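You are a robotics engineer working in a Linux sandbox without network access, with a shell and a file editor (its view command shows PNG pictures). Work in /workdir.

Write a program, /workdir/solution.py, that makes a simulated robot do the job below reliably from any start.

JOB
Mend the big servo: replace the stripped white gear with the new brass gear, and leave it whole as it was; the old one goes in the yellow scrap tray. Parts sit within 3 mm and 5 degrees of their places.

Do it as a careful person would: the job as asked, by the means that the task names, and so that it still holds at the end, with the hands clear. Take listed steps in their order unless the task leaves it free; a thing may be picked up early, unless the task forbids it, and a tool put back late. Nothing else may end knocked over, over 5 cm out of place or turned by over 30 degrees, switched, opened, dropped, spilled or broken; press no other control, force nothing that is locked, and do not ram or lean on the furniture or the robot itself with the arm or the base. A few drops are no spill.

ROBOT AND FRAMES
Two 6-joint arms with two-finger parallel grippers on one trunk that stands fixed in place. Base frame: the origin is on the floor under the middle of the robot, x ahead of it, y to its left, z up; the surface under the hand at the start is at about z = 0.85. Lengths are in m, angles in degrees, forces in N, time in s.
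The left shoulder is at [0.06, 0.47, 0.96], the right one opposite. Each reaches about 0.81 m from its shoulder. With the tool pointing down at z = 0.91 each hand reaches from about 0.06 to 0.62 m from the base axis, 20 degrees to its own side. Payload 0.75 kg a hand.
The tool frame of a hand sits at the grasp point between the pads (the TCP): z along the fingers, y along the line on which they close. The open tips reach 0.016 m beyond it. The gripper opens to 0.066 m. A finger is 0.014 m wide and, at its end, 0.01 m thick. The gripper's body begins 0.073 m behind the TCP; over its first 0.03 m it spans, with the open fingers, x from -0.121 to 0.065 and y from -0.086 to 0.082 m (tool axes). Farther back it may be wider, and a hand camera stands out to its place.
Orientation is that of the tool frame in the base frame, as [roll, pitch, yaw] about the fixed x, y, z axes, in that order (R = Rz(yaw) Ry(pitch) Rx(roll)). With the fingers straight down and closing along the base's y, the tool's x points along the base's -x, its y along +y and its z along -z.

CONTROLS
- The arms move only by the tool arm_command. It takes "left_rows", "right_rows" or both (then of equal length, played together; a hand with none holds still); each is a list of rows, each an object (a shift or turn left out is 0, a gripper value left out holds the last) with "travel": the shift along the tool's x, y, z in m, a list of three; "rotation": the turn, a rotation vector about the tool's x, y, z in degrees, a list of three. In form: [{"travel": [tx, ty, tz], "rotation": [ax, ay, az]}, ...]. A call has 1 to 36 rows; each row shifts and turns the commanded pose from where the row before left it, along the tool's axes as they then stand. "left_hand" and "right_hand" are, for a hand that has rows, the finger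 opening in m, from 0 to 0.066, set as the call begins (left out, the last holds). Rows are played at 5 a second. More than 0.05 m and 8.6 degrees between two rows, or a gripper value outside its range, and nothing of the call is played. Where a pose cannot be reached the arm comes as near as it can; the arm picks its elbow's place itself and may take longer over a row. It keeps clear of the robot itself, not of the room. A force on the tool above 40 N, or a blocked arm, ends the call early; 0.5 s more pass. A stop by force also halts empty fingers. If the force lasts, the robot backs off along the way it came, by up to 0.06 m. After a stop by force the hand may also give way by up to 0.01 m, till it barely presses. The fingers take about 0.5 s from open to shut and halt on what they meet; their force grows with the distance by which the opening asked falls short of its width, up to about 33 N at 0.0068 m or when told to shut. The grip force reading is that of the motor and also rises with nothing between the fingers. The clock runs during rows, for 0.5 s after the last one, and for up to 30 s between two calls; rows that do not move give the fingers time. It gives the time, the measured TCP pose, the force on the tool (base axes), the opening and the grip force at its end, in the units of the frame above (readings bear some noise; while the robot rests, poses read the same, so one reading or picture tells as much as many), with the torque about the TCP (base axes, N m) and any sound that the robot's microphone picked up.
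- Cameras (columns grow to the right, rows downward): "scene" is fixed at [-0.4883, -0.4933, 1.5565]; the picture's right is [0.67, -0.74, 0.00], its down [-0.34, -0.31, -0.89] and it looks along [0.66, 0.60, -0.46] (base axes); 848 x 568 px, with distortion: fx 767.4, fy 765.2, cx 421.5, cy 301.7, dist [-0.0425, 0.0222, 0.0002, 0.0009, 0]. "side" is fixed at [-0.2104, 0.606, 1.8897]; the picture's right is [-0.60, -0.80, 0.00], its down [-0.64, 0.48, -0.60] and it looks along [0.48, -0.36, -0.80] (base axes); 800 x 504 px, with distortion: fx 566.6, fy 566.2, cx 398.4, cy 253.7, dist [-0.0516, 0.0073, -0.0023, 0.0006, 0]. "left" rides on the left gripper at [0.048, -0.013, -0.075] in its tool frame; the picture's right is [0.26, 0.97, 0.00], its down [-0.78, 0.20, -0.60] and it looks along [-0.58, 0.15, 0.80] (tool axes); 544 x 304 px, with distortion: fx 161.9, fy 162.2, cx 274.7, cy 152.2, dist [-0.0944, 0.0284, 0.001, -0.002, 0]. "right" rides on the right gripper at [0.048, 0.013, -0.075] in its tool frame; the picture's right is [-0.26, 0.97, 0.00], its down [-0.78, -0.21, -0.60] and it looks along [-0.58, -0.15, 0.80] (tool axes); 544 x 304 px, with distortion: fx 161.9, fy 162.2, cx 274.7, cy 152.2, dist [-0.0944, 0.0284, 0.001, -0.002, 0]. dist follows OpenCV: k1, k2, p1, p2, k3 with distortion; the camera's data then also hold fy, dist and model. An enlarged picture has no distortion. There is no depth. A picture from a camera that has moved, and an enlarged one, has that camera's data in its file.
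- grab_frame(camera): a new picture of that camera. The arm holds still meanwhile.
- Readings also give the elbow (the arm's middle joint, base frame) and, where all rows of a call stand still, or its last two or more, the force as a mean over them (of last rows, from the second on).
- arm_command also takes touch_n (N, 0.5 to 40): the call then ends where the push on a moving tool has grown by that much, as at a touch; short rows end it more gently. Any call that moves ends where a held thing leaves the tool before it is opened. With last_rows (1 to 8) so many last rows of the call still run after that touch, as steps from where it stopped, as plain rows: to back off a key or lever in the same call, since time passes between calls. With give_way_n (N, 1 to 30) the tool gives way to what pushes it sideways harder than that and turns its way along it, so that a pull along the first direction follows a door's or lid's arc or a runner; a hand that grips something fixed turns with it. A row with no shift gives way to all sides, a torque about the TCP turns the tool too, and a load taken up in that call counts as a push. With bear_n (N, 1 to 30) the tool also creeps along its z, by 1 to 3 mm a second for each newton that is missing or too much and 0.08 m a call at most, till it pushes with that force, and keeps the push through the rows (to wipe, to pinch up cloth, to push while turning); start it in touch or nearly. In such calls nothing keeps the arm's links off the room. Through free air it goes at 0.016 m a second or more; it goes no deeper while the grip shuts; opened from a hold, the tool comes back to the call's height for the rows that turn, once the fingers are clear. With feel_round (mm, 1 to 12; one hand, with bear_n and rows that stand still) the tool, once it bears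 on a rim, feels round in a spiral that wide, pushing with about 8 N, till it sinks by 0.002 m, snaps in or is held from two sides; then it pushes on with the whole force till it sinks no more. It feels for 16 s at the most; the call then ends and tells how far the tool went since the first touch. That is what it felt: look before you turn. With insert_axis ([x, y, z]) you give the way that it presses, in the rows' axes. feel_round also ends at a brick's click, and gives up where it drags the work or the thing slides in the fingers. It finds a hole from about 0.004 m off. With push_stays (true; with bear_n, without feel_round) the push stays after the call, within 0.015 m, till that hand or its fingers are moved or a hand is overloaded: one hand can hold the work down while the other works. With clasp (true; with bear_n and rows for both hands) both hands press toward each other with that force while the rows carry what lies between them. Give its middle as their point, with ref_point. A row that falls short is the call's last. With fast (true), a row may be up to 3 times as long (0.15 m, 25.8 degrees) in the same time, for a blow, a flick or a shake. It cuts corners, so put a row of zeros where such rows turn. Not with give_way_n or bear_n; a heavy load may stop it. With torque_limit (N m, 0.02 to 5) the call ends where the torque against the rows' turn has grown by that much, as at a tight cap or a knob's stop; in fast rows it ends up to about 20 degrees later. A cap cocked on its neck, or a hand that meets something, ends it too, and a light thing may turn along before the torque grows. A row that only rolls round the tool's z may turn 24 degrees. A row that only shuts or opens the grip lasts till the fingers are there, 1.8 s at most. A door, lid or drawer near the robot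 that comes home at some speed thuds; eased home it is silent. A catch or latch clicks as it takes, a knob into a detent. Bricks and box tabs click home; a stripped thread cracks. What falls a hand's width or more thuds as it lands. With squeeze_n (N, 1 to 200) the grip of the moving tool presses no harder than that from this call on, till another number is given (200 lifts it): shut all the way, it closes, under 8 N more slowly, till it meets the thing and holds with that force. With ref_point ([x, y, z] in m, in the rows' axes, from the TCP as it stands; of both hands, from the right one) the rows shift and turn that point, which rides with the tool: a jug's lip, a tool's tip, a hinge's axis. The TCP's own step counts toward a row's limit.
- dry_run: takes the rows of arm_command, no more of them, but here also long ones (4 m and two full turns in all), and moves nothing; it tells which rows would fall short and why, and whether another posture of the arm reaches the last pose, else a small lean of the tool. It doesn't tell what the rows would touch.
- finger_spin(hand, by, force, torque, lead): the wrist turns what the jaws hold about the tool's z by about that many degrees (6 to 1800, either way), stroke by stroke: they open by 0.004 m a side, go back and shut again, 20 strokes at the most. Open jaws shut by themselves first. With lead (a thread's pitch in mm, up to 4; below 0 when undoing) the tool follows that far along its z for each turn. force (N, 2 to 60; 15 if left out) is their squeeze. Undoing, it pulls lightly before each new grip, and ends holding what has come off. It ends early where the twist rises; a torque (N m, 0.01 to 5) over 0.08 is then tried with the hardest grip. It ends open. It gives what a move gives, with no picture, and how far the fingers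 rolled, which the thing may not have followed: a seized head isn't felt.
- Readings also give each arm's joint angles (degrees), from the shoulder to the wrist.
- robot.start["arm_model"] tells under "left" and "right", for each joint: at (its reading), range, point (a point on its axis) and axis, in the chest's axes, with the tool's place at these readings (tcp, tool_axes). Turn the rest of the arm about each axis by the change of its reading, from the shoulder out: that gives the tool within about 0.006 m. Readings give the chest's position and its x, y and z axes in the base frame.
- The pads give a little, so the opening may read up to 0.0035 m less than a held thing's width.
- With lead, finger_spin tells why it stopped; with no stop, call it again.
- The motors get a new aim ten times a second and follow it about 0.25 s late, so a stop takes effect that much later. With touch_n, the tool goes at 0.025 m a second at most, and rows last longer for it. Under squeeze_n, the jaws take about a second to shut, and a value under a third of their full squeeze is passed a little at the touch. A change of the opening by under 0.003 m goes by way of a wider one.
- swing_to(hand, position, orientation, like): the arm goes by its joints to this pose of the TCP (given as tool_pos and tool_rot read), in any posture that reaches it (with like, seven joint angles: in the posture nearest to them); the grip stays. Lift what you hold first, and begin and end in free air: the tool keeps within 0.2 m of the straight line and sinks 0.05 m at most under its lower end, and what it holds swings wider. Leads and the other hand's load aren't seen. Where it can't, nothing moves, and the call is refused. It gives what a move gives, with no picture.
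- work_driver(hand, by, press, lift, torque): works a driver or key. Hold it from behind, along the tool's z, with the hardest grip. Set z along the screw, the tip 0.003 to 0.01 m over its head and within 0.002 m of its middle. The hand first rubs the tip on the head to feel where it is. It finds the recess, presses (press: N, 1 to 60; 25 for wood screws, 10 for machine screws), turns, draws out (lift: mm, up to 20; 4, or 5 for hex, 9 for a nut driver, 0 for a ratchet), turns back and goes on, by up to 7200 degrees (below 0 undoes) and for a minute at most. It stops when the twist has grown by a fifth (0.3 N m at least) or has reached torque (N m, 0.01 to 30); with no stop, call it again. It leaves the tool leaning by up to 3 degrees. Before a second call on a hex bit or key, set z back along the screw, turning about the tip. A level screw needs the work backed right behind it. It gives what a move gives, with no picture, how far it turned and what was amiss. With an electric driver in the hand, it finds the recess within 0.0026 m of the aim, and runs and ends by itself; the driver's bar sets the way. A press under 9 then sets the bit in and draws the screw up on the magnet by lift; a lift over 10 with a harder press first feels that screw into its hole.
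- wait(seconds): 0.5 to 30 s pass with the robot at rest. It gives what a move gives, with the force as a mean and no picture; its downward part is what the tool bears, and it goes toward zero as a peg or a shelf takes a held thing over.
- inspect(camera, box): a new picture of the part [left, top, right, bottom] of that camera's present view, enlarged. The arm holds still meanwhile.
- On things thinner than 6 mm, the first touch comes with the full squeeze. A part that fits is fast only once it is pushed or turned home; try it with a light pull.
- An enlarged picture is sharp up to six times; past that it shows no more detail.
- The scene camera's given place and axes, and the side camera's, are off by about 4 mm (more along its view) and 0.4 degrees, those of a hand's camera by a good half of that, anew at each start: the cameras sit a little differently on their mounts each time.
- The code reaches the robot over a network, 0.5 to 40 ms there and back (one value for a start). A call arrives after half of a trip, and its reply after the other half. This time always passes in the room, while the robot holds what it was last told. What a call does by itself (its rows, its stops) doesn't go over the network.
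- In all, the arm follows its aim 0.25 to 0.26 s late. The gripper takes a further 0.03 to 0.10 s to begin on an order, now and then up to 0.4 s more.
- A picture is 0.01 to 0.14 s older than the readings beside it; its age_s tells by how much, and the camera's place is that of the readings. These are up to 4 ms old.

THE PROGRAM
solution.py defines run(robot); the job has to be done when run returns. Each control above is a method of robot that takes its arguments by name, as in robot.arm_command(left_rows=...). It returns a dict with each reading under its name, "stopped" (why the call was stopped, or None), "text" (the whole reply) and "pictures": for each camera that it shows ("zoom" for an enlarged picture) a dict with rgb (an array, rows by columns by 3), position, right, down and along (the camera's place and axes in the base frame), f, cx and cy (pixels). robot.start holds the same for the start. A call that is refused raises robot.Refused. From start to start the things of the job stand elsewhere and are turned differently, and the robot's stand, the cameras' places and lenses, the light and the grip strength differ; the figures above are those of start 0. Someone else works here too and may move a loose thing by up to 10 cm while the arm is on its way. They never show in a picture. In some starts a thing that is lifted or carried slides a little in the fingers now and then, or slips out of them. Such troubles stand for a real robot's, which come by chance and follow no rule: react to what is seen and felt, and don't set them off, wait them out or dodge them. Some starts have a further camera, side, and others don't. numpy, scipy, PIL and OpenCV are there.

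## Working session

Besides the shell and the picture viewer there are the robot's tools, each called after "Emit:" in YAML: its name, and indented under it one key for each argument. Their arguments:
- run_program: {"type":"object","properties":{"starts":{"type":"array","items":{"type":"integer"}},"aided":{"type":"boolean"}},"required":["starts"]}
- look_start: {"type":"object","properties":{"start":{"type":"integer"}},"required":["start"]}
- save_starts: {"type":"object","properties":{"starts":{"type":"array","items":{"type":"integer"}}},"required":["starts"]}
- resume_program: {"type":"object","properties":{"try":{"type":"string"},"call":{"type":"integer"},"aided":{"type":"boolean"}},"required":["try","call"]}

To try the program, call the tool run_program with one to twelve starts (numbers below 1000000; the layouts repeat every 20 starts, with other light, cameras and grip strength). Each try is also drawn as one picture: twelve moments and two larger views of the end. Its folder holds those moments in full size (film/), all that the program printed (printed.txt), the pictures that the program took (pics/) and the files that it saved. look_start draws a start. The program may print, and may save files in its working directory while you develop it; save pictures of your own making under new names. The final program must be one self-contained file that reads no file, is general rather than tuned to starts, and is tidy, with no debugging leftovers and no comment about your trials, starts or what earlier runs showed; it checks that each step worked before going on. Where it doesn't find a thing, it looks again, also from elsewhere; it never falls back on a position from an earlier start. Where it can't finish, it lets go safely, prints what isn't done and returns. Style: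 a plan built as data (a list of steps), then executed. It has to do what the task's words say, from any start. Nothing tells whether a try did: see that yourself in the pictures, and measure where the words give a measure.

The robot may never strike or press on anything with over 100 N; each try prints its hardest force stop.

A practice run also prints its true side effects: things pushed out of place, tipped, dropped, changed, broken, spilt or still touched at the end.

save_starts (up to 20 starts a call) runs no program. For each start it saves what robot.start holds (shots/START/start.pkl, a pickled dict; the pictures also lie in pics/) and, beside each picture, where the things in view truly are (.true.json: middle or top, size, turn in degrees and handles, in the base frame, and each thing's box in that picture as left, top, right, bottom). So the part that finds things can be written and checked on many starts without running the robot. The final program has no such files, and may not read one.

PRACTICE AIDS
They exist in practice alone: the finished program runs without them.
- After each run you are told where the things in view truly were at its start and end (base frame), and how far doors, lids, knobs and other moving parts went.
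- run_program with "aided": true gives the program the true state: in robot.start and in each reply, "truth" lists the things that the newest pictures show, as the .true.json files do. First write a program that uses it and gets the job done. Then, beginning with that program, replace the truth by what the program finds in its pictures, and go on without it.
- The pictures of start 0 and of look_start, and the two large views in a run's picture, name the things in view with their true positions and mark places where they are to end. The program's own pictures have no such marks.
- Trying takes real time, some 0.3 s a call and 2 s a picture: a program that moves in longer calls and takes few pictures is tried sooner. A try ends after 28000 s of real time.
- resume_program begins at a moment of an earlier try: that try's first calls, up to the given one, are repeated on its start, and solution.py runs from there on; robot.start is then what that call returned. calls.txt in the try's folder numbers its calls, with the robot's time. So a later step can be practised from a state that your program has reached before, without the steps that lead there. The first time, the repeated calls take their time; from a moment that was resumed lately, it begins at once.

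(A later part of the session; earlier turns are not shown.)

Emit:
run_program:
  starts: [220,221,222,223,224,225,226,227,228,229]

```text
start 220: the program ran to its end; ended at 347 s after 290 calls; force stops 0; side effects: none; picture: runs/039_start220/film.png
truly, at the start (base frame, m): new brass gear middle [0.283, 0.222, 0.858], turned -12.0 degrees; black gear cover middle [0.355, 0.18, 0.912], turned -90.0 degrees; red servo horn middle [0.355, 0.161, 0.934], turned -90.0 degrees; scrap tray top [0.345, -0.05, 0.854], turned -90.0 degrees; big servo leaflet middle [0.376, 0.554, 0.983], turned -93.0 degrees; aa battery middle [0.42, -0.24, 0.857], turned -77.0 degrees
truly, at the end (base frame, m): new brass gear middle [0.355, 0.181, 0.908], turned -64.0 degrees; black gear cover middle [0.355, 0.18, 0.912], turned -90.0 degrees; red servo horn middle [0.355, 0.161, 0.934], turned -90.0 degrees; stripped white gear middle [0.348, -0.056, 0.863], turned -66.0 degrees; scrap tray top [0.345, -0.05, 0.854], turned -90.0 degrees; yellow scrap tray middle [0.345, -0.05, 0.862], turned -90.0 degrees; wire cutters middle [0.603, 0.152, 0.855], turned -21.0 degrees; wire cutters handle middle [0.602, 0.184, 0.856], turned to -0.0 degrees (shut 0.0, open 22.0); big servo leaflet middle [0.376, 0.554, 0.983], turned -93.0 degrees; aa battery middle [0.42, -0.24, 0.857], turned -77.0 degrees; camera tripod middle [0.755, 0.162, 1.115], turned -39.0 degrees
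truly, parts that move: wire cutters handle turns from 0 (shut) to 22 (open) degrees: -0 at the start, -0 to -0 on the way, -0 at the end
The servo is mended.

start 221: the program ran to its end; ended at 361 s after 329 calls; force stops 0; side effects: none; picture: runs/039_start221/film.png
truly, at the start (base frame, m): new brass gear middle [0.341, -0.022, 0.858], turned -106.0 degrees; black gear cover middle [0.305, 0.08, 0.912], turned -90.0 degrees; red servo horn middle [0.305, 0.061, 0.934], turned -90.0 degrees; scrap tray top [0.295, -0.15, 0.854], turned -90.0 degrees; yellow scrap tray middle [0.295, -0.15, 0.862], turned -90.0 degrees; big servo leaflet middle [0.335, 0.462, 0.983], turned -89.0 degrees; wire cutters handle middle [0.552, 0.084, 0.856], turned to -0.0 degrees (shut 0.0, open 22.0); aa battery middle [0.37, -0.34, 0.857], turned -77.0 degrees; wire cutters middle [0.553, 0.052, 0.855], turned -21.0 degrees; camera tripod middle [0.705, 0.062, 1.115], turned -39.0 degrees
truly, at the end (base frame, m): new brass gear middle [0.305, 0.081, 0.908], turned -163.0 degrees; black gear cover middle [0.305, 0.08, 0.912], turned -90.0 degrees; red servo horn middle [0.305, 0.061, 0.934], turned -90.0 degrees; stripped white gear middle [0.296, -0.152, 0.862], turned -69.0 degrees; scrap tray top [0.295, -0.15, 0.854], turned -90.0 degrees; yellow scrap tray middle [0.295, -0.15, 0.862], turned -90.0 degrees; aa battery middle [0.37, -0.34, 0.857], turned -77.0 degrees; wire cutters middle [0.553, 0.052, 0.855], turned -21.0 degrees; wire cutters handle middle [0.552, 0.084, 0.856], turned to -0.0 degrees (shut 0.0, open 22.0); big servo leaflet middle [0.335, 0.462, 0.983], turned -89.0 degrees; camera tripod middle [0.705, 0.062,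 1.115], turned -39.0 degrees
truly, parts that move: wire cutters handle turns from 0 (shut) to 22 (open) degrees: -0 at the start, -0 to -0 on the way, -0 at the end; tripod pan head turns from -180 (shut) to 180 (open) degrees: -0 at the start, -0 to -0 on the way, -0 at the end
The servo is mended.

start 222: the program ran to its end; ended at 355 s after 288 calls; force stops 0; side effects: none; picture: runs/039_start222/film.png
truly, at the start (base frame, m): new brass gear middle [0.296, 0.191, 0.86], turned 31.0 degrees; black gear cover middle [0.355, 0.08, 0.912], turned -90.0 degrees; red servo horn middle [0.355, 0.061, 0.934], turned -90.0 degrees; scrap tray top [0.352, -0.035, 0.854], turned 97.0 degrees; yellow scrap tray middle [0.352, -0.035, 0.862], turned 97.0 degrees; big servo leaflet middle [0.379, 0.462, 0.983], turned -89.0 degrees; aa battery middle [0.42, -0.34, 0.857], turned -77.0 degrees; wire cutters handle middle [0.602, 0.084, 0.856], turned to -0.0 degrees (shut 0.0, open 22.0); wire cutters middle [0.603, 0.052, 0.855], turned -21.0 degrees; camera tripod middle [0.755, 0.062, 1.115], turned -39.0 degrees
truly, at the end (base frame, m): new brass gear middle [0.355, 0.081, 0.908], turned 115.0 degrees; black gear cover middle [0.355, 0.08, 0.912], turned -89.0 degrees; red servo horn middle [0.355, 0.061, 0.934], turned -89.0 degrees; stripped white gear middle [0.354, -0.032, 0.862], turned -60.0 degrees; scrap tray top [0.352, -0.035, 0.854], turned 97.0 degrees; yellow scrap tray middle [0.352, -0.035, 0.862], turned 97.0 degrees; aa battery middle [0.42, -0.34, 0.857], turned -77.0 degrees; wire cutters middle [0.603, 0.052, 0.855], turned -21.0 degrees; wire cutters handle middle [0.602, 0.084, 0.856], turned to -0.0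 degrees (shut 0.0, open 22.0); big servo leaflet middle [0.379, 0.462, 0.983], turned -89.0 degrees
truly, parts that move: wire cutters handle turns from 0 (shut) to 22 (open) degrees: -0 at the start, -0 to -0 on the way, -0 at the end
The servo is mended.

start 223: the program ran to its end; ended at 353 s after 285 calls; force stops 0; side effects: none; picture: runs/039_start223/film.png
truly, at the start (base frame, m): new brass gear middle [0.372, -0.057, 0.858], turned -18.0 degrees; black gear cover middle [0.405, 0.08, 0.912], turned -90.0 degrees; red servo horn middle [0.405, 0.061, 0.934], turned -90.0 degrees; scrap tray top [0.395, -0.15, 0.854], turned -90.0 degrees; yellow scrap tray middle [0.395, -0.15, 0.862], turned -90.0 degrees; big servo leaflet middle [0.422, 0.445, 0.983], turned -88.0 degrees; aa battery middle [0.47, -0.34, 0.857], turned -77.0 degrees; wire cutters middle [0.653, 0.052, 0.855], turned -21.0 degrees; wire cutters handle middle [0.652, 0.084, 0.856], turned to -0.0 degrees (shut 0.0, open 22.0)
truly, at the end (base frame, m): new brass gear middle [0.405, 0.081, 0.908], turned -42.0 degrees; black gear cover middle [0.405, 0.08, 0.912], turned -90.0 degrees; red servo horn middle [0.405, 0.061, 0.934], turned -89.0 degrees; stripped white gear middle [0.402, -0.151, 0.863], turned -64.0 degrees; scrap tray top [0.395, -0.15, 0.854], turned -90.0 degrees; yellow scrap tray middle [0.395, -0.15, 0.862], turned -90.0 degrees; aa battery middle [0.47, -0.34, 0.857], turned -77.0 degrees; wire cutters middle [0.653, 0.052, 0.855], turned -21.0 degrees; big servo leaflet middle [0.422, 0.445, 0.983], turned -88.0 degrees; wire cutters handle middle [0.652, 0.084, 0.856], turned to -0.0 degrees (shut 0.0, open 22.0)
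truly, parts that move: wire cutters handle turns from 0 (shut) to 22 (open) degrees: -0 at the start, -0 to -0 on the way, -0 at the end
The servo is mended.

start 224: the program ran to its end; ended at 331 s after 257 calls; force stops 0; side effects: none; picture: runs/039_start224/film.png
truly, at the start (base frame, m): new brass gear middle [0.451, 0.117, 0.858], turned 8.0 degrees; black gear cover middle [0.355, 0.23, 0.912], turned -90.0 degrees; red servo horn middle [0.355, 0.211, 0.934], turned -90.0 degrees; scrap tray top [0.345, 0.0, 0.854], turned -90.0 degrees; big servo leaflet middle [0.371, 0.622, 0.983], turned -90.0 degrees; camera tripod middle [0.755, 0.212, 1.115], turned -39.0 degrees; aa battery middle [0.42, -0.19, 0.857], turned -77.0 degrees; wire cutters handle middle [0.602, 0.234, 0.856], turned to -0.0 degrees (shut 0.0, open 22.0); wire cutters middle [0.603, 0.202, 0.855], turned -21.0 degrees
truly, at the end (base frame, m): new brass gear middle [0.355, 0.231, 0.908], turned -54.0 degrees; black gear cover middle [0.355, 0.23, 0.912], turned -90.0 degrees; red servo horn middle [0.355, 0.211, 0.934], turned -90.0 degrees; stripped white gear middle [0.343, 0.0, 0.862], turned -59.0 degrees; scrap tray top [0.345, 0.0, 0.854], turned -90.0 degrees; yellow scrap tray middle [0.345, 0.0, 0.862], turned -90.0 degrees; wire cutters middle [0.603, 0.202, 0.855], turned -21.0 degrees; wire cutters handle middle [0.602, 0.234, 0.856], turned to -0.0 degrees (shut 0.0, open 22.0); big servo leaflet middle [0.371, 0.622, 0.983], turned -90.0 degrees; aa battery middle [0.42, -0.19, 0.857], turned -77.0 degrees; camera tripod middle [0.755, 0.212, 1.115], turned -39.0 degrees
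truly, parts that move: wire cutters handle turns from 0 (shut) to 22 (open) degrees: -0 at the start, -0 to -0 on the way, -0 at the end
The servo is mended.

start 225: the program ran to its end; ended at 354 s after 300 calls; force stops 0; side effects: none; picture: runs/039_start225/film.png
truly, at the start (base frame, m): new brass gear middle [0.391, 0.289, 0.858], turned 157.0 degrees; black gear cover middle [0.455, 0.23, 0.912], turned -90.0 degrees; red servo horn middle [0.455, 0.211, 0.934], turned -90.0 degrees; scrap tray top [0.445, 0.0, 0.854], turned -90.0 degrees; big servo leaflet middle [0.489, 0.611, 0.983], turned -93.0 degrees; yellow scrap tray middle [0.445, 0.0, 0.862], turned -90.0 degrees
truly, at the end (base frame, m): new brass gear middle [0.455, 0.231, 0.908], turned 78.0 degrees; black gear cover middle [0.455, 0.23, 0.912], turned -90.0 degrees; red servo horn middle [0.455, 0.211, 0.934], turned -90.0 degrees; stripped white gear middle [0.442, -0.001, 0.862], turned -51.0 degrees; scrap tray top [0.445, 0.0, 0.854], turned -90.0 degrees; yellow scrap tray middle [0.445, 0.0, 0.862], turned -90.0 degrees; wire cutters middle [0.703, 0.202, 0.855], turned -21.0 degrees; wire cutters handle middle [0.702, 0.234, 0.856], turned to -0.0 degrees (shut 0.0, open 22.0); big servo leaflet middle [0.489, 0.611, 0.983], turned -93.0 degrees; camera tripod middle [0.855, 0.212, 1.115], turned -39.0 degrees
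truly, parts that move: wire cutters handle turns from 0 (shut) to 22 (open) degrees: -0 at the start, -0 to -0 on the way, -0 at the end
The servo is mended.

start 226: the program ran to its end; ended at 354 s after 263 calls; force stops 0; side effects: none; picture: runs/039_start226/film.png
truly, at the start (base frame, m): new brass gear middle [0.431, 0.279, 0.858], turned 177.0 degrees; black gear cover middle [0.355, 0.18, 0.912], turned -90.0 degrees; red servo horn middle [0.355, 0.161, 0.934], turned -90.0 degrees; scrap tray top [0.345, -0.05, 0.854], turned -90.0 degrees; yellow scrap tray middle [0.345, -0.05, 0.862], turned -90.0 degrees; aa battery middle [0.42, -0.24, 0.857], turned -77.0 degrees; big servo leaflet middle [0.399, 0.57, 0.983], turned -90.0 degrees; wire cutters middle [0.603, 0.152, 0.855], turned -21.0 degrees; camera tripod middle [0.755, 0.162, 1.115], turned -39.0 degrees; wire cutters handle middle [0.602, 0.184, 0.856], turned to -0.0 degrees (shut 0.0, open 22.0)
truly, at the end (base frame, m): new brass gear middle [0.355, 0.181, 0.908], turned 10.0 degrees; black gear cover middle [0.355, 0.18, 0.912], turned -90.0 degrees; red servo horn middle [0.355, 0.161, 0.934], turned -90.0 degrees; stripped white gear middle [0.346, -0.049, 0.862], turned -63.0 degrees; scrap tray top [0.345, -0.05, 0.854], turned -90.0 degrees; yellow scrap tray middle [0.345, -0.05, 0.862], turned -90.0 degrees; wire cutters middle [0.603, 0.152, 0.855], turned -21.0 degrees; wire cutters handle middle [0.602, 0.184, 0.856], turned to -0.0 degrees (shut 0.0, open 22.0); aa battery middle [0.42, -0.24, 0.857], turned -77.0 degrees; big servo leaflet middle [0.399, 0.57, 0.983], turned -90.0 degrees
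truly, parts that move: wire cutters handle turns from 0 (shut) to 22 (open) degrees: -0 at the start, -0 to -0 on the way, -0 at the end
The servo is mended.

start 227: the program ran to its end; ended at 366 s after 329 calls; force stops 0; side effects: none; picture: runs/039_start227/film.png
truly, at the start (base frame, m): new brass gear middle [0.488, 0.145, 0.858], turned -89.0 degrees; black gear cover middle [0.405, 0.08, 0.912], turned -90.0 degrees; red servo horn middle [0.405, 0.061, 0.934], turned -90.0 degrees; scrap tray top [0.395, -0.15, 0.854], turned -90.0 degrees; yellow scrap tray middle [0.395, -0.15, 0.862], turned -90.0 degrees; big servo leaflet middle [0.433, 0.454, 0.983], turned -91.0 degrees; aa battery middle [0.47, -0.34, 0.857], turned -77.0 degrees; wire cutters middle [0.653, 0.052, 0.855], turned -21.0 degrees; wire cutters handle middle [0.652, 0.084, 0.856], turned to -0.0 degrees (shut 0.0, open 22.0)
truly, at the end (base frame, m): new brass gear middle [0.405, 0.081, 0.908], turned -90.0 degrees; black gear cover middle [0.405, 0.08, 0.912], turned -90.0 degrees; red servo horn middle [0.405, 0.061, 0.934], turned -90.0 degrees; stripped white gear middle [0.389, -0.131, 0.863], turned -70.0 degrees; scrap tray top [0.395, -0.15, 0.854], turned -90.0 degrees; yellow scrap tray middle [0.395, -0.15, 0.862], turned -90.0 degrees; aa battery middle [0.47, -0.34, 0.857], turned -77.0 degrees; wire cutters middle [0.653, 0.052, 0.855], turned -21.0 degrees; wire cutters handle middle [0.652, 0.084, 0.856], turned to -0.0 degrees (shut 0.0, open 22.0); big servo leaflet middle [0.433, 0.454, 0.983], turned -91.0 degrees; camera tripod middle [0.805, 0.062, 1.115], turned -39.0 degrees
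truly, parts that move: wire cutters handle turns from 0 (shut) to 22 (open) degrees: -0 at the start, -0 to -0 on the way, -0 at the end
The servo is mended.

start 228: the program ran to its end; ended at 309 s after 260 calls; force stops 0; side effects: none; picture: runs/039_start228/film.png
truly, at the start (base frame, m): new brass gear middle [0.278, 0.007, 0.858], turned -19.0 degrees; black gear cover middle [0.355, 0.08, 0.912], turned -90.0 degrees; red servo horn middle [0.355, 0.061, 0.934], turned -90.0 degrees; scrap tray top [0.345, -0.15, 0.854], turned -90.0 degrees; yellow scrap tray middle [0.345, -0.15, 0.862], turned -90.0 degrees; big servo leaflet middle [0.388, 0.457, 0.983], turned -92.0 degrees; aa battery middle [0.42, -0.34, 0.857], turned -77.0 degrees; wire cutters middle [0.603, 0.052, 0.855], turned -21.0 degrees; wire cutters handle middle [0.602, 0.084, 0.856], turned to -0.0 degrees (shut 0.0, open 22.0); camera tripod middle [0.755, 0.062, 1.115], turned -39.0 degrees
truly, at the end (base frame, m): new brass gear middle [0.355, 0.081, 0.908], turned -6.0 degrees; black gear cover middle [0.355, 0.08, 0.912], turned -90.0 degrees; red servo horn middle [0.355, 0.061, 0.934], turned -90.0 degrees; stripped white gear middle [0.345, -0.153, 0.862], turned -89.0 degrees; scrap tray top [0.345, -0.15, 0.854], turned -90.0 degrees; yellow scrap tray middle [0.345, -0.15, 0.862], turned -90.0 degrees; aa battery middle [0.42, -0.34, 0.857], turned -77.0 degrees; wire cutters middle [0.603, 0.052, 0.855], turned -21.0 degrees; wire cutters handle middle [0.602, 0.084, 0.856], turned to -0.0 degrees (shut 0.0, open 22.0); big servo leaflet middle [0.388, 0.457, 0.983], turned -92.0 degrees; camera tripod middle [0.755, 0.062, 1.115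], turned -39.0 degrees
truly, parts that move: wire cutters handle turns from 0 (shut) to 22 (open) degrees: -0 at the start, -0 to -0 on the way, -0 at the end
The servo is mended.

start 229: the program ran to its end; ended at 477 s after 356 calls; force stops 0; side effects: none; picture: runs/039_start229/film.png
truly, at the start (base frame, m): new brass gear middle [0.419, -0.038, 0.858], turned 143.0 degrees; black gear cover middle [0.455, 0.08, 0.912], turned -90.0 degrees; red servo horn middle [0.455, 0.061, 0.934], turned -90.0 degrees; scrap tray top [0.445, -0.15, 0.854], turned -90.0 degrees; yellow scrap tray middle [0.445, -0.15, 0.862], turned -90.0 degrees; big servo leaflet middle [0.474, 0.449, 0.983], turned -94.0 degrees; aa battery middle [0.52, -0.34, 0.857], turned -77.0 degrees
truly, at the end (base frame, m): new brass gear middle [0.455, 0.081, 0.908], turned 78.0 degrees; black gear cover middle [0.455, 0.08, 0.912], turned -90.0 degrees; red servo horn middle [0.455, 0.061, 0.934], turned -90.0 degrees; stripped white gear middle [0.437, -0.131, 0.867], turned -141.0 degrees; scrap tray top [0.445, -0.15, 0.854], turned -90.0 degrees; yellow scrap tray middle [0.445, -0.15, 0.862], turned -90.0 degrees; wire cutters middle [0.703, 0.052, 0.855], turned -21.0 degrees; wire cutters handle middle [0.702, 0.084, 0.856], turned to -0.0 degrees (shut 0.0, open 22.0); big servo leaflet middle [0.474, 0.449, 0.983], turned -94.0 degrees; aa battery middle [0.52, -0.34, 0.857], turned -77.0 degrees; camera tripod middle [0.855, 0.062, 1.115], turned -39.0 degrees
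truly, parts that move: wire cutters handle turns from 0 (shut) to 22 (open) degrees: -0 at the start, -0 to -0 on the way, -0 at the end
Trying again: the brass gear is not where it was last seen.
The brass gear cannot be fitted as it is held; setting it down for a new grip.
The servo is mended.
```

```bash
cd /workdir && cp -r src src_039 && cp solution.py solution_039.py.bak
```

```text
(no output)
```

View /workdir/runs/039_start229/film.png

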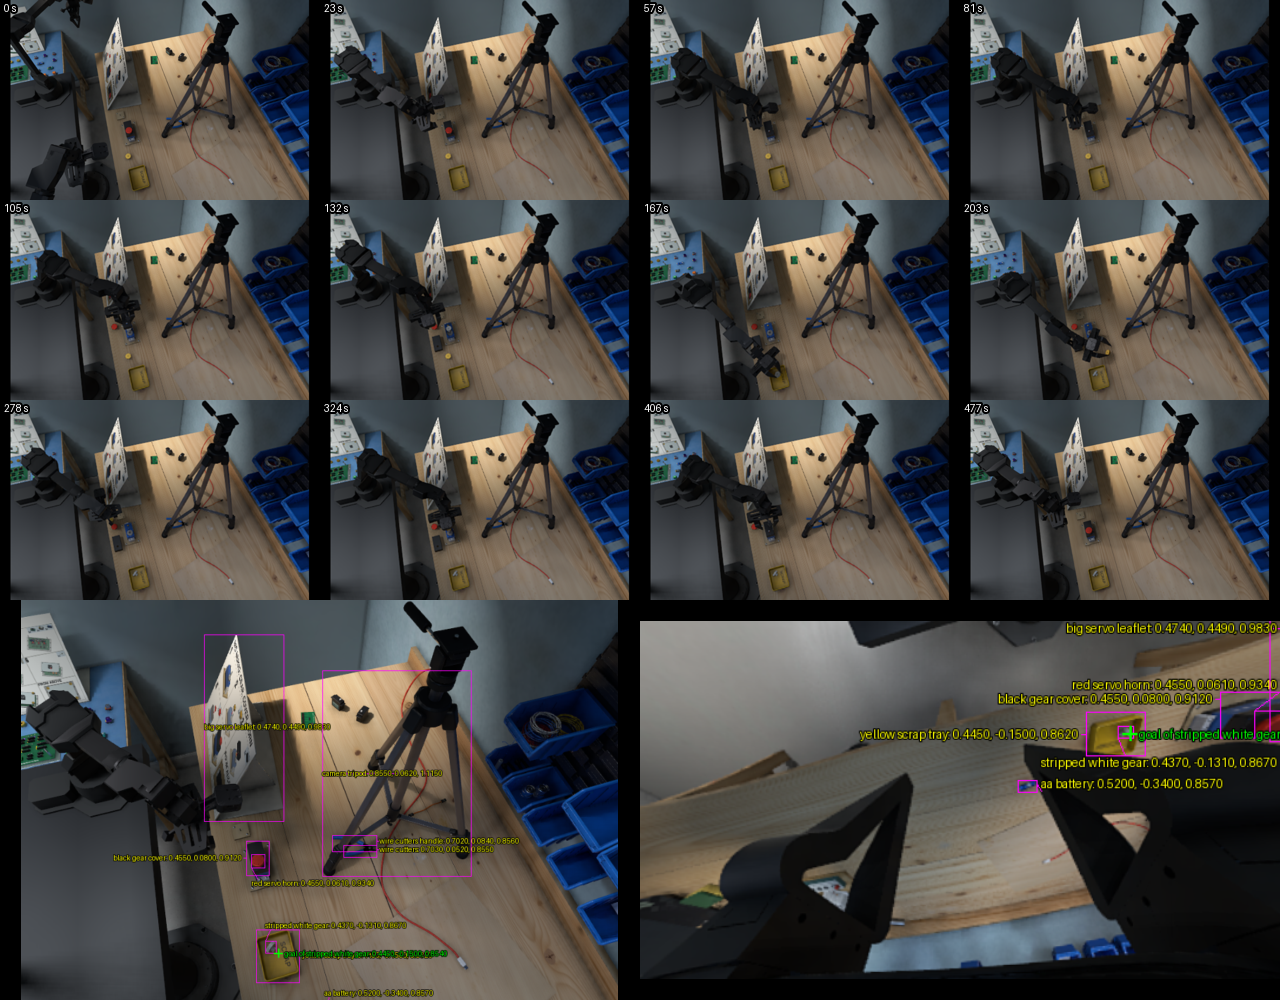

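Emit:
run_program:
  starts: [230,231,232,233,234,235,236,237,238,239]

```text
start 230: the program ran to its end; ended at 365 s after 302 calls; force stops 0; side effects: none; picture: runs/040_start230/film.png
truly, at the start (base frame, m): new brass gear middle [0.428, -0.024, 0.858], turned 38.0 degrees; black gear cover middle [0.355, 0.13, 0.912], turned -90.0 degrees; red servo horn middle [0.355, 0.111, 0.934], turned -90.0 degrees; scrap tray top [0.345, -0.1, 0.854], turned -90.0 degrees; yellow scrap tray middle [0.345, -0.1, 0.862], turned -90.0 degrees; aa battery middle [0.42, -0.29, 0.857], turned -77.0 degrees; big servo leaflet middle [0.39, 0.502, 0.983], turned -92.0 degrees; wire cutters middle [0.603, 0.102, 0.855], turned -21.0 degrees; wire cutters handle middle [0.602, 0.134, 0.856], turned to -0.0 degrees (shut 0.0, open 22.0); camera tripod middle [0.755, 0.112, 1.115], turned -39.0 degrees
truly, at the end (base frame, m): new brass gear middle [0.355, 0.131, 0.908], turned 6.0 degrees; black gear cover middle [0.355, 0.13, 0.912], turned -90.0 degrees; red servo horn middle [0.355, 0.111, 0.934], turned -90.0 degrees; stripped white gear middle [0.345, -0.101, 0.862], turned -64.0 degrees; scrap tray top [0.345, -0.1, 0.854], turned -90.0 degrees; yellow scrap tray middle [0.345, -0.1, 0.862], turned -90.0 degrees; aa battery middle [0.42, -0.29, 0.857], turned -77.0 degrees; wire cutters middle [0.603, 0.102, 0.855], turned -21.0 degrees; wire cutters handle middle [0.602, 0.134, 0.856], turned to -0.0 degrees (shut 0.0, open 22.0); big servo leaflet middle [0.39, 0.502, 0.983], turned -92.0 degrees; camera tripod middle [0.755, 0.112, 1.115], turned -39.0 degrees
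truly, parts that move: wire cutters handle turns from 0 (shut) to 22 (open) degrees: -0 at the start, -0 to -0 on the way, -0 at the end
The servo is mended.

start 231: the program ran to its end; ended at 397 s after 337 calls; force stops 0; side effects: none; picture: runs/040_start231/film.png
truly, at the start (base frame, m): new brass gear middle [0.493, 0.25, 0.858], turned 109.0 degrees; black gear cover middle [0.405, 0.18, 0.912], turned -90.0 degrees; red servo horn middle [0.405, 0.161, 0.934], turned -90.0 degrees; scrap tray top [0.395, -0.05, 0.854], turned -90.0 degrees; yellow scrap tray middle [0.395, -0.05, 0.862], turned -90.0 degrees; big servo leaflet middle [0.437, 0.567, 0.983], turned -92.0 degrees; aa battery middle [0.47, -0.24, 0.857], turned -77.0 degrees
truly, at the end (base frame, m): new brass gear middle [0.405, 0.181, 0.908], turned -18.0 degrees; black gear cover middle [0.405, 0.18, 0.912], turned -90.0 degrees; red servo horn middle [0.405, 0.161, 0.934], turned -90.0 degrees; stripped white gear middle [0.386, -0.044, 0.863], turned -62.0 degrees; scrap tray top [0.395, -0.05, 0.854], turned -90.0 degrees; yellow scrap tray middle [0.395, -0.05, 0.862], turned -90.0 degrees; wire cutters middle [0.653, 0.152, 0.855], turned -21.0 degrees; wire cutters handle middle [0.652, 0.184, 0.856], turned to -0.0 degrees (shut 0.0, open 22.0); big servo leaflet middle [0.437, 0.567, 0.983], turned -92.0 degrees; aa battery middle [0.47, -0.24, 0.857], turned -77.0 degrees; camera tripod middle [0.805, 0.162, 1.115], turned -39.0 degrees
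truly, parts that move: wire cutters handle turns from 0 (shut) to 22 (open) degrees: -0 at the start, -0 to -0 on the way, -0 at the end
The servo is mended.

start 232: the program ran to its end; ended at 364 s after 281 calls; force stops 0; side effects: none; picture: runs/040_start232/film.png
truly, at the start (base frame, m): new brass gear middle [0.437, 0.159, 0.858], turned 131.0 degrees; black gear cover middle [0.355, 0.13, 0.912], turned -90.0 degrees; red servo horn middle [0.355, 0.111, 0.934], turned -90.0 degrees; scrap tray top [0.345, -0.1, 0.854], turned -90.0 degrees; yellow scrap tray middle [0.345, -0.1, 0.862], turned -90.0 degrees; big servo leaflet middle [0.374, 0.494, 0.983], turned -93.0 degrees; aa battery middle [0.42, -0.29, 0.857], turned -77.0 degrees; wire cutters middle [0.603, 0.102, 0.855], turned -21.0 degrees; wire cutters handle middle [0.602, 0.134, 0.856], turned to -0.0 degrees (shut 0.0, open 22.0); camera tripod middle [0.755, 0.112, 1.115], turned -39.0 degrees
truly, at the end (base frame, m): new brass gear middle [0.355, 0.131, 0.908], turned 54.0 degrees; black gear cover middle [0.355, 0.13, 0.912], turned -90.0 degrees; red servo horn middle [0.355, 0.111, 0.934], turned -90.0 degrees; stripped white gear middle [0.353, -0.125, 0.862], turned 114.0 degrees; scrap tray top [0.345, -0.1, 0.854], turned -90.0 degrees; yellow scrap tray middle [0.345, -0.1, 0.862], turned -90.0 degrees; aa battery middle [0.42, -0.29, 0.857], turned -77.0 degrees; wire cutters middle [0.603, 0.102, 0.855], turned -21.0 degrees; wire cutters handle middle [0.602, 0.134, 0.856], turned to -0.0 degrees (shut 0.0, open 22.0); big servo leaflet middle [0.374, 0.494, 0.983], turned -93.0 degrees; camera tripod middle [0.755, 0.112, 1.115],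 turned -39.0 degrees
truly, parts that move: wire cutters handle turns from 0 (shut) to 22 (open) degrees: -0 at the start, -0 to -0 on the way, -0 at the end
The servo is mended.

start 233: the program ran to its end; ended at 318 s after 266 calls; force stops 0; side effects: none; picture: runs/040_start233/film.png
truly, at the start (base frame, m): new brass gear middle [0.431, -0.05, 0.858], turned 19.0 degrees; black gear cover middle [0.455, 0.08, 0.912], turned -90.0 degrees; red servo horn middle [0.455, 0.061, 0.934], turned -90.0 degrees; scrap tray top [0.445, -0.15, 0.854], turned -90.0 degrees; yellow scrap tray middle [0.445, -0.15, 0.862], turned -90.0 degrees; big servo leaflet middle [0.47, 0.472, 0.983], turned -90.0 degrees; aa battery middle [0.52, -0.34, 0.857], turned -77.0 degrees
truly, at the end (base frame, m): new brass gear middle [0.455, 0.081, 0.908], turned -18.0 degrees; black gear cover middle [0.455, 0.08, 0.912], turned -90.0 degrees; red servo horn middle [0.455, 0.061, 0.934], turned -90.0 degrees; stripped white gear middle [0.438, -0.146, 0.863], turned -120.0 degrees; scrap tray top [0.445, -0.15, 0.854], turned -90.0 degrees; yellow scrap tray middle [0.445, -0.15, 0.862], turned -90.0 degrees; wire cutters middle [0.703, 0.052, 0.855], turned -21.0 degrees; wire cutters handle middle [0.702, 0.084, 0.856], turned to -0.0 degrees (shut 0.0, open 22.0); aa battery middle [0.52, -0.34, 0.857], turned -77.0 degrees; big servo leaflet middle [0.47, 0.472, 0.983], turned -90.0 degrees
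truly, parts that move: wire cutters handle turns from 0 (shut) to 22 (open) degrees: -0 at the start, -0 to -0 on the way, -0 at the end
The servo is mended.

start 234: the program ran to its end; ended at 380 s after 320 calls; force stops 0; side effects: none; picture: runs/040_start234/film.png
truly, at the start (base frame, m): new brass gear middle [0.317, 0.264, 0.858], turned -158.0 degrees; black gear cover middle [0.405, 0.13, 0.912], turned -90.0 degrees; red servo horn middle [0.405, 0.111, 0.934], turned -90.0 degrees; scrap tray top [0.395, -0.1, 0.854], turned -90.0 degrees; yellow scrap tray middle [0.395, -0.1, 0.862], turned -90.0 degrees; big servo leaflet middle [0.449, 0.52, 0.983], turned -90.0 degrees; aa battery middle [0.47, -0.29, 0.857], turned -77.0 degrees; wire cutters handle middle [0.652, 0.134, 0.856], turned to -0.0 degrees (shut 0.0, open 22.0); wire cutters middle [0.653, 0.102, 0.855], turned -21.0 degrees
truly, at the end (base frame, m): new brass gear middle [0.405, 0.131, 0.908], turned 30.0 degrees; black gear cover middle [0.405, 0.13, 0.912], turned -90.0 degrees; red servo horn middle [0.405, 0.111, 0.934], turned -90.0 degrees; stripped white gear middle [0.395, -0.103, 0.862], turned -60.0 degrees; scrap tray top [0.395, -0.1, 0.854], turned -90.0 degrees; yellow scrap tray middle [0.395, -0.1, 0.862], turned -90.0 degrees; wire cutters middle [0.653, 0.102, 0.855], turned -21.0 degrees; wire cutters handle middle [0.652, 0.134, 0.856], turned to -0.0 degrees (shut 0.0, open 22.0); aa battery middle [0.47, -0.29, 0.857], turned -77.0 degrees; big servo leaflet middle [0.449, 0.52, 0.983], turned -90.0 degrees; camera tripod middle [0.805, 0.112, 1.115], turned -39.0 degrees
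truly, parts that move: wire cutters handle turns from 0 (shut) to 22 (open) degrees: -0 at the start, -0 to -0 on the way, -0 at the end
The servo is mended.

start 235: the program ran to its end; ended at 350 s after 298 calls; force stops 0; side effects: none; picture: runs/040_start235/film.png
truly, at the start (base frame, m): new brass gear middle [0.354, 0.085, 0.858], turned 18.0 degrees; black gear cover middle [0.405, 0.08, 0.912], turned -90.0 degrees; red servo horn middle [0.405, 0.061, 0.934], turned -90.0 degrees; scrap tray top [0.395, -0.15, 0.854], turned -90.0 degrees; yellow scrap tray middle [0.395, -0.15, 0.862], turned -90.0 degrees; big servo leaflet middle [0.424, 0.442, 0.983], turned -94.0 degrees; aa battery middle [0.47, -0.34, 0.857], turned -77.0 degrees; wire cutters middle [0.653, 0.052, 0.855], turned -21.0 degrees; wire cutters handle middle [0.652, 0.084, 0.856], turned to -0.0 degrees (shut 0.0, open 22.0)
truly, at the end (base frame, m): new brass gear middle [0.405, 0.081, 0.908], turned -54.0 degrees; black gear cover middle [0.405, 0.08, 0.912], turned -90.0 degrees; red servo horn middle [0.405, 0.061, 0.934], turned -90.0 degrees; stripped white gear middle [0.391, -0.134, 0.863], turned -71.0 degrees; scrap tray top [0.395, -0.15, 0.854], turned -90.0 degrees; yellow scrap tray middle [0.395, -0.15, 0.862], turned -90.0 degrees; aa battery middle [0.47, -0.34, 0.857], turned -77.0 degrees; wire cutters middle [0.653, 0.052, 0.855], turned -21.0 degrees; big servo leaflet middle [0.424, 0.442, 0.983], turned -94.0 degrees; wire cutters handle middle [0.652, 0.084, 0.856], turned to -0.0 degrees (shut 0.0, open 22.0)
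truly, parts that move: wire cutters handle turns from 0 (shut) to 22 (open) degrees: -0 at the start, -0 to -0 on the way, -0 at the end
The servo is mended.

start 236: the program ran to its end; ended at 349 s after 262 calls; force stops 0; side effects: none; picture: runs/040_start236/film.png
truly, at the start (base frame, m): new brass gear middle [0.292, 0.043, 0.858], turned -93.0 degrees; black gear cover middle [0.305, 0.18, 0.912], turned -90.0 degrees; red servo horn middle [0.305, 0.161, 0.934], turned -90.0 degrees; scrap tray top [0.295, -0.05, 0.854], turned -90.0 degrees; big servo leaflet middle [0.32, 0.562, 0.983], turned -88.0 degrees; wire cutters handle middle [0.552, 0.184, 0.856], turned to -0.0 degrees (shut 0.0, open 22.0); wire cutters middle [0.553, 0.152, 0.855], turned -21.0 degrees; camera tripod middle [0.705, 0.162, 1.115], turned -39.0 degrees; aa battery middle [0.37, -0.24, 0.857], turned -77.0 degrees
truly, at the end (base frame, m): new brass gear middle [0.305, 0.181, 0.908], turned -126.0 degrees; black gear cover middle [0.305, 0.18, 0.912], turned -90.0 degrees; red servo horn middle [0.305, 0.161, 0.934], turned -90.0 degrees; stripped white gear middle [0.296, -0.059, 0.863], turned -59.0 degrees; scrap tray top [0.295, -0.05, 0.854], turned -90.0 degrees; yellow scrap tray middle [0.295, -0.05, 0.862], turned -90.0 degrees; wire cutters middle [0.553, 0.152, 0.855], turned -21.0 degrees; wire cutters handle middle [0.552, 0.184, 0.856], turned to -0.0 degrees (shut 0.0, open 22.0); aa battery middle [0.37, -0.24, 0.857], turned -77.0 degrees; big servo leaflet middle [0.32, 0.562, 0.983], turned -88.0 degrees; camera tripod middle [0.705, 0.162, 1.115], turned -39.0 degrees
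truly, parts that move: wire cutters handle turns from 0 (shut) to 22 (open) degrees: -0 at the start, -0 to -0 on the way, -0 at the end
The servo is mended.

start 237: the program ran to its end; ended at 336 s after 282 calls; force stops 0; side effects: none; picture: runs/040_start237/film.png
truly, at the start (base frame, m): new brass gear middle [0.348, -0.01, 0.858], turned -56.0 degrees; black gear cover middle [0.405, 0.08, 0.912], turned -90.0 degrees; red servo horn middle [0.405, 0.061, 0.934], turned -90.0 degrees; scrap tray top [0.395, -0.15, 0.854], turned -90.0 degrees; yellow scrap tray middle [0.395, -0.15, 0.862], turned -90.0 degrees; aa battery middle [0.47, -0.34, 0.857], turned -77.0 degrees; big servo leaflet middle [0.449, 0.47, 0.983], turned -90.0 degrees
truly, at the end (base frame, m): new brass gear middle [0.405, 0.081, 0.908], turned -102.0 degrees; black gear cover middle [0.405, 0.08, 0.912], turned -90.0 degrees; red servo horn middle [0.405, 0.061, 0.934], turned -90.0 degrees; stripped white gear middle [0.389, -0.132, 0.863], turned -69.0 degrees; scrap tray top [0.395, -0.15, 0.854], turned -90.0 degrees; yellow scrap tray middle [0.395, -0.15, 0.862], turned -90.0 degrees; aa battery middle [0.47, -0.34, 0.857], turned -77.0 degrees; wire cutters middle [0.653, 0.052, 0.855], turned -21.0 degrees; wire cutters handle middle [0.652, 0.084, 0.856], turned to -0.0 degrees (shut 0.0, open 22.0); big servo leaflet middle [0.449, 0.47, 0.983], turned -90.0 degrees; camera tripod middle [0.805, 0.062, 1.115], turned -39.0 degrees
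truly, parts that move: wire cutters handle turns from 0 (shut) to 22 (open) degrees: -0 at the start, -0 to -0 on the way, -0 at the end
The servo is mended.

start 238: the program ran to its end; ended at 335 s after 286 calls; force stops 0; side effects: none; picture: runs/040_start238/film.png
truly, at the start (base frame, m): new brass gear middle [0.28, 0.225, 0.858], turned -133.0 degrees; black gear cover middle [0.355, 0.18, 0.912], turned -90.0 degrees; red servo horn middle [0.355, 0.161, 0.934], turned -90.0 degrees; scrap tray top [0.345, -0.05, 0.854], turned -90.0 degrees; big servo leaflet middle [0.365, 0.564, 0.983], turned -89.0 degrees; wire cutters handle middle [0.602, 0.184, 0.856], turned to -0.0 degrees (shut 0.0, open 22.0); wire cutters middle [0.603, 0.152, 0.855], turned -21.0 degrees; camera tripod middle [0.755, 0.162, 1.115], turned -39.0 degrees; aa battery middle [0.42, -0.24, 0.857], turned -77.0 degrees; yellow scrap tray middle [0.345, -0.05, 0.862], turned -90.0 degrees
truly, at the end (base frame, m): new brass gear middle [0.355, 0.181, 0.908], turned 173.0 degrees; black gear cover middle [0.355, 0.18, 0.912], turned -90.0 degrees; red servo horn middle [0.355, 0.161, 0.934], turned -90.0 degrees; stripped white gear middle [0.351, -0.057, 0.863], turned -67.0 degrees; scrap tray top [0.345, -0.05, 0.854], turned -90.0 degrees; yellow scrap tray middle [0.345, -0.05, 0.862], turned -90.0 degrees; wire cutters middle [0.603, 0.152, 0.855], turned -21.0 degrees; wire cutters handle middle [0.602, 0.184, 0.856], turned to -0.0 degrees (shut 0.0, open 22.0); aa battery middle [0.42, -0.24, 0.857], turned -77.0 degrees; big servo leaflet middle [0.365, 0.564, 0.983], turned -89.0 degrees; camera tripod middle [0.755, 0.162, 1.115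], turned -39.0 degrees
truly, parts that move: wire cutters handle turns from 0 (shut) to 22 (open) degrees: -0 at the start, -0 to -0 on the way, -0 at the end
The servo is mended.

start 239: the program ran to its end; ended at 346 s after 311 calls; force stops 0; side effects: none; picture: runs/040_start239/film.png
truly, at the start (base frame, m): new brass gear middle [0.457, 0.126, 0.858], turned 54.0 degrees; black gear cover middle [0.355, 0.08, 0.912], turned -90.0 degrees; red servo horn middle [0.355, 0.061, 0.934], turned -90.0 degrees; scrap tray top [0.345, -0.15, 0.854], turned -90.0 degrees; yellow scrap tray middle [0.345, -0.15, 0.862], turned -90.0 degrees; big servo leaflet middle [0.38, 0.469, 0.983], turned -89.0 degrees; aa battery middle [0.42, -0.34, 0.857], turned -77.0 degrees; wire cutters middle [0.603, 0.052, 0.855], turned -21.0 degrees; wire cutters handle middle [0.602, 0.084, 0.856], turned to -0.0 degrees (shut 0.0, open 22.0); camera tripod middle [0.755, 0.062, 1.115], turned -39.0 degrees
truly, at the end (base frame, m): new brass gear middle [0.355, 0.081, 0.908], turned 30.0 degrees; black gear cover middle [0.355, 0.08, 0.912], turned -90.0 degrees; red servo horn middle [0.355, 0.061, 0.934], turned -90.0 degrees; stripped white gear middle [0.343, -0.148, 0.862], turned -88.0 degrees; scrap tray top [0.345, -0.15, 0.854], turned -90.0 degrees; yellow scrap tray middle [0.345, -0.15, 0.862], turned -90.0 degrees; aa battery middle [0.42, -0.34, 0.857], turned -77.0 degrees; wire cutters middle [0.603, 0.052, 0.855], turned -21.0 degrees; wire cutters handle middle [0.602, 0.084, 0.856], turned to -0.0 degrees (shut 0.0, open 22.0); big servo leaflet middle [0.38, 0.469, 0.983], turned -89.0 degrees; camera tripod middle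 [0.755, 0.062, 1.115], turned -39.0 degrees
truly, parts that move: wire cutters handle turns from 0 (shut) to 22 (open) degrees: -0 at the start, -0 to -0 on the way, -0 at the end
The servo is mended.
```

```bash
cd /workdir; cat src/*.py | cmp - solution.py && cmp solution.py solution_039.py.bak && echo same; grep -n "#" solution.py | grep -v -- "----" ; grep -n "print(" solution.py; cat runs/039_start229/printed.txt; ls runs/039_start229/film; ls runs/039_start229/pics | wc -l; awk 'NR>=95 && NR<=150' runs/039_start229/calls.txt | cut -c1-110
```

```text
same
219:# The servo's frame has its origin amid the top of the blue case, with the output shaft toward -y.
220:# A loose part's frame has its origin amid its underside.
1523:            print(f'The {part.name} cannot be fitted as it is held; setting it down for a new grip.')
1590:                print(f'Also, {trouble}.')
1640:                print(f'Trying again: {trouble}.')
1669:            print(f'Stopped: {trouble}. Not done: {"; ".join(text for text, _, _ in PLAN[number:])}.')
1672:    print('The servo is mended.')
Trying again: the brass gear is not where it was last seen.
The brass gear cannot be fitted as it is held; setting it down for a new grip.
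The servo is mended.
00_0s.png
01_23s.png
02_57s.png
03_81s.png
04_105s.png
05_132s.png
06_167s.png
07_203s.png
08_278s.png
09_324s.png
10_406s.png
11_477s.png
296
95 146.1 s arm_command
96 147.0 s arm_command
97 147.9 s arm_command
98 148.9 s arm_command
99 149.8 s arm_command
100 150.7 s arm_command
101 151.6 s arm_command
102 152.8 s arm_command
103 152.8 s inspect
104 158.8 s arm_command
105 158.8 s inspect
106 160.0 s inspect
107 163.8 s arm_command
108 165.3 s arm_command
109 166.5 s arm_command
110 167.4 s arm_command
111 168.7 s arm_command
112 170.2 s arm_command
113 171.4 s arm_command
114 171.4 s inspect
115 174.5 s arm_command
116 174.5 s inspect
117 176.6 s inspect
118 182.7 s inspect
119 189.7 s arm_command
120 189.7 s inspect
121 193.8 s inspect
122 193.8 s inspect
123 196.2 s arm_command
124 196.2 s inspect
125 196.7 s inspect
126 196.7 s inspect
127 203.3 s arm_command
128 203.4 s inspect
129 207.7 s inspect
130 210.9 s arm_command
131 210.9 s inspect
132 217.1 s inspect
133 218.9 s arm_command
134 219.8 s arm_command
135 219.9 s inspect
136 221.4 s arm_command
137 222.4 s arm_command
138 222.4 s inspect
139 224.2 s arm_command
140 225.7 s arm_command
141 225.7 s inspect
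142 227.9 s arm_command
143 227.9 s inspect
144 228.5 s inspect
145 243.9 s arm_command
146 245.2 s arm_command
147 245.2 s inspect
148 249.8 s inspect
149 251.4 s arm_command
150 252.3 s arm_command
```

View /workdir/runs/040_start239/film.png

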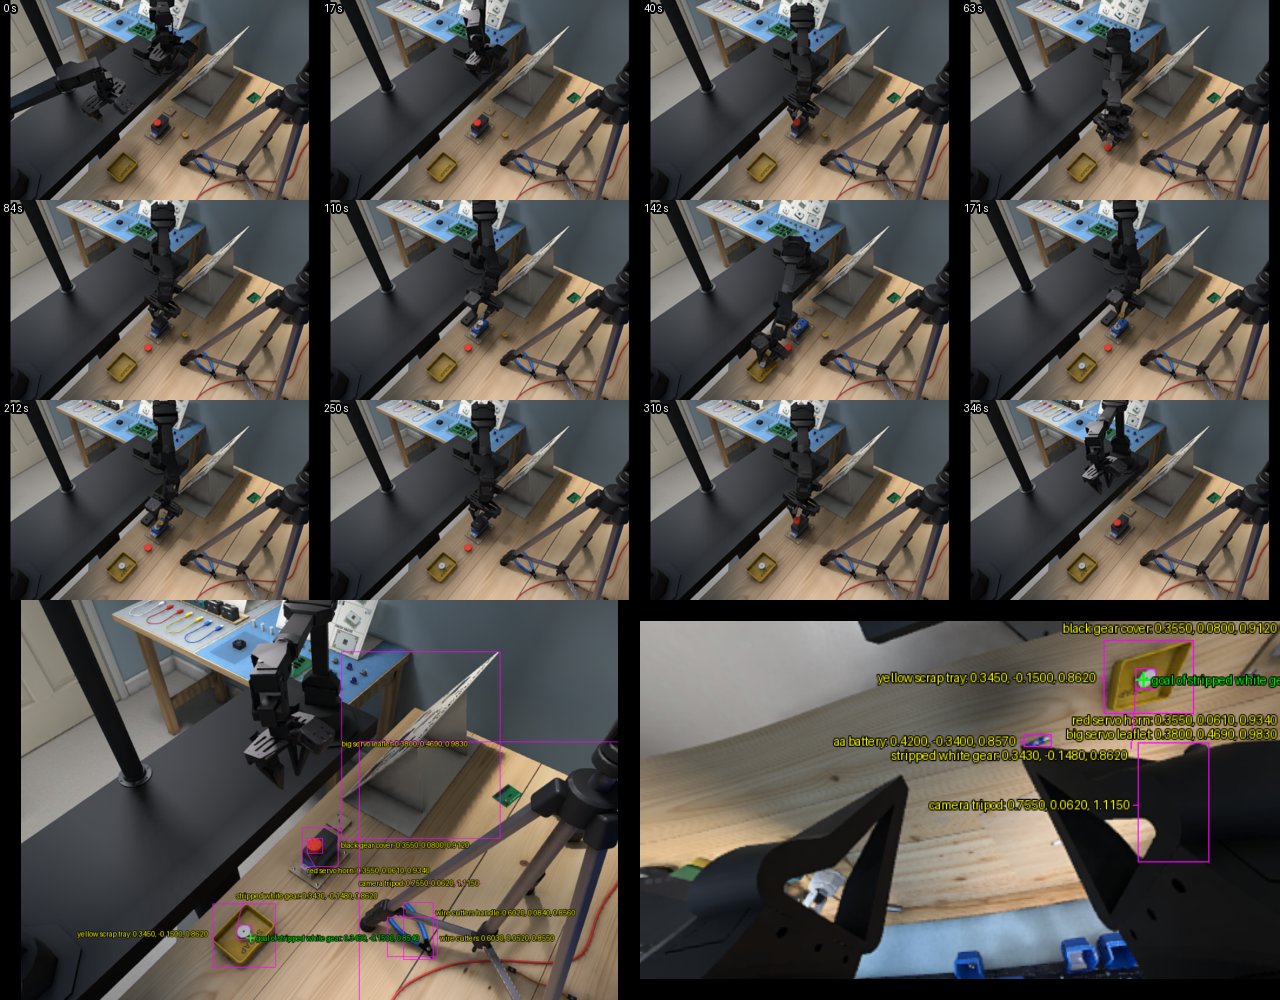

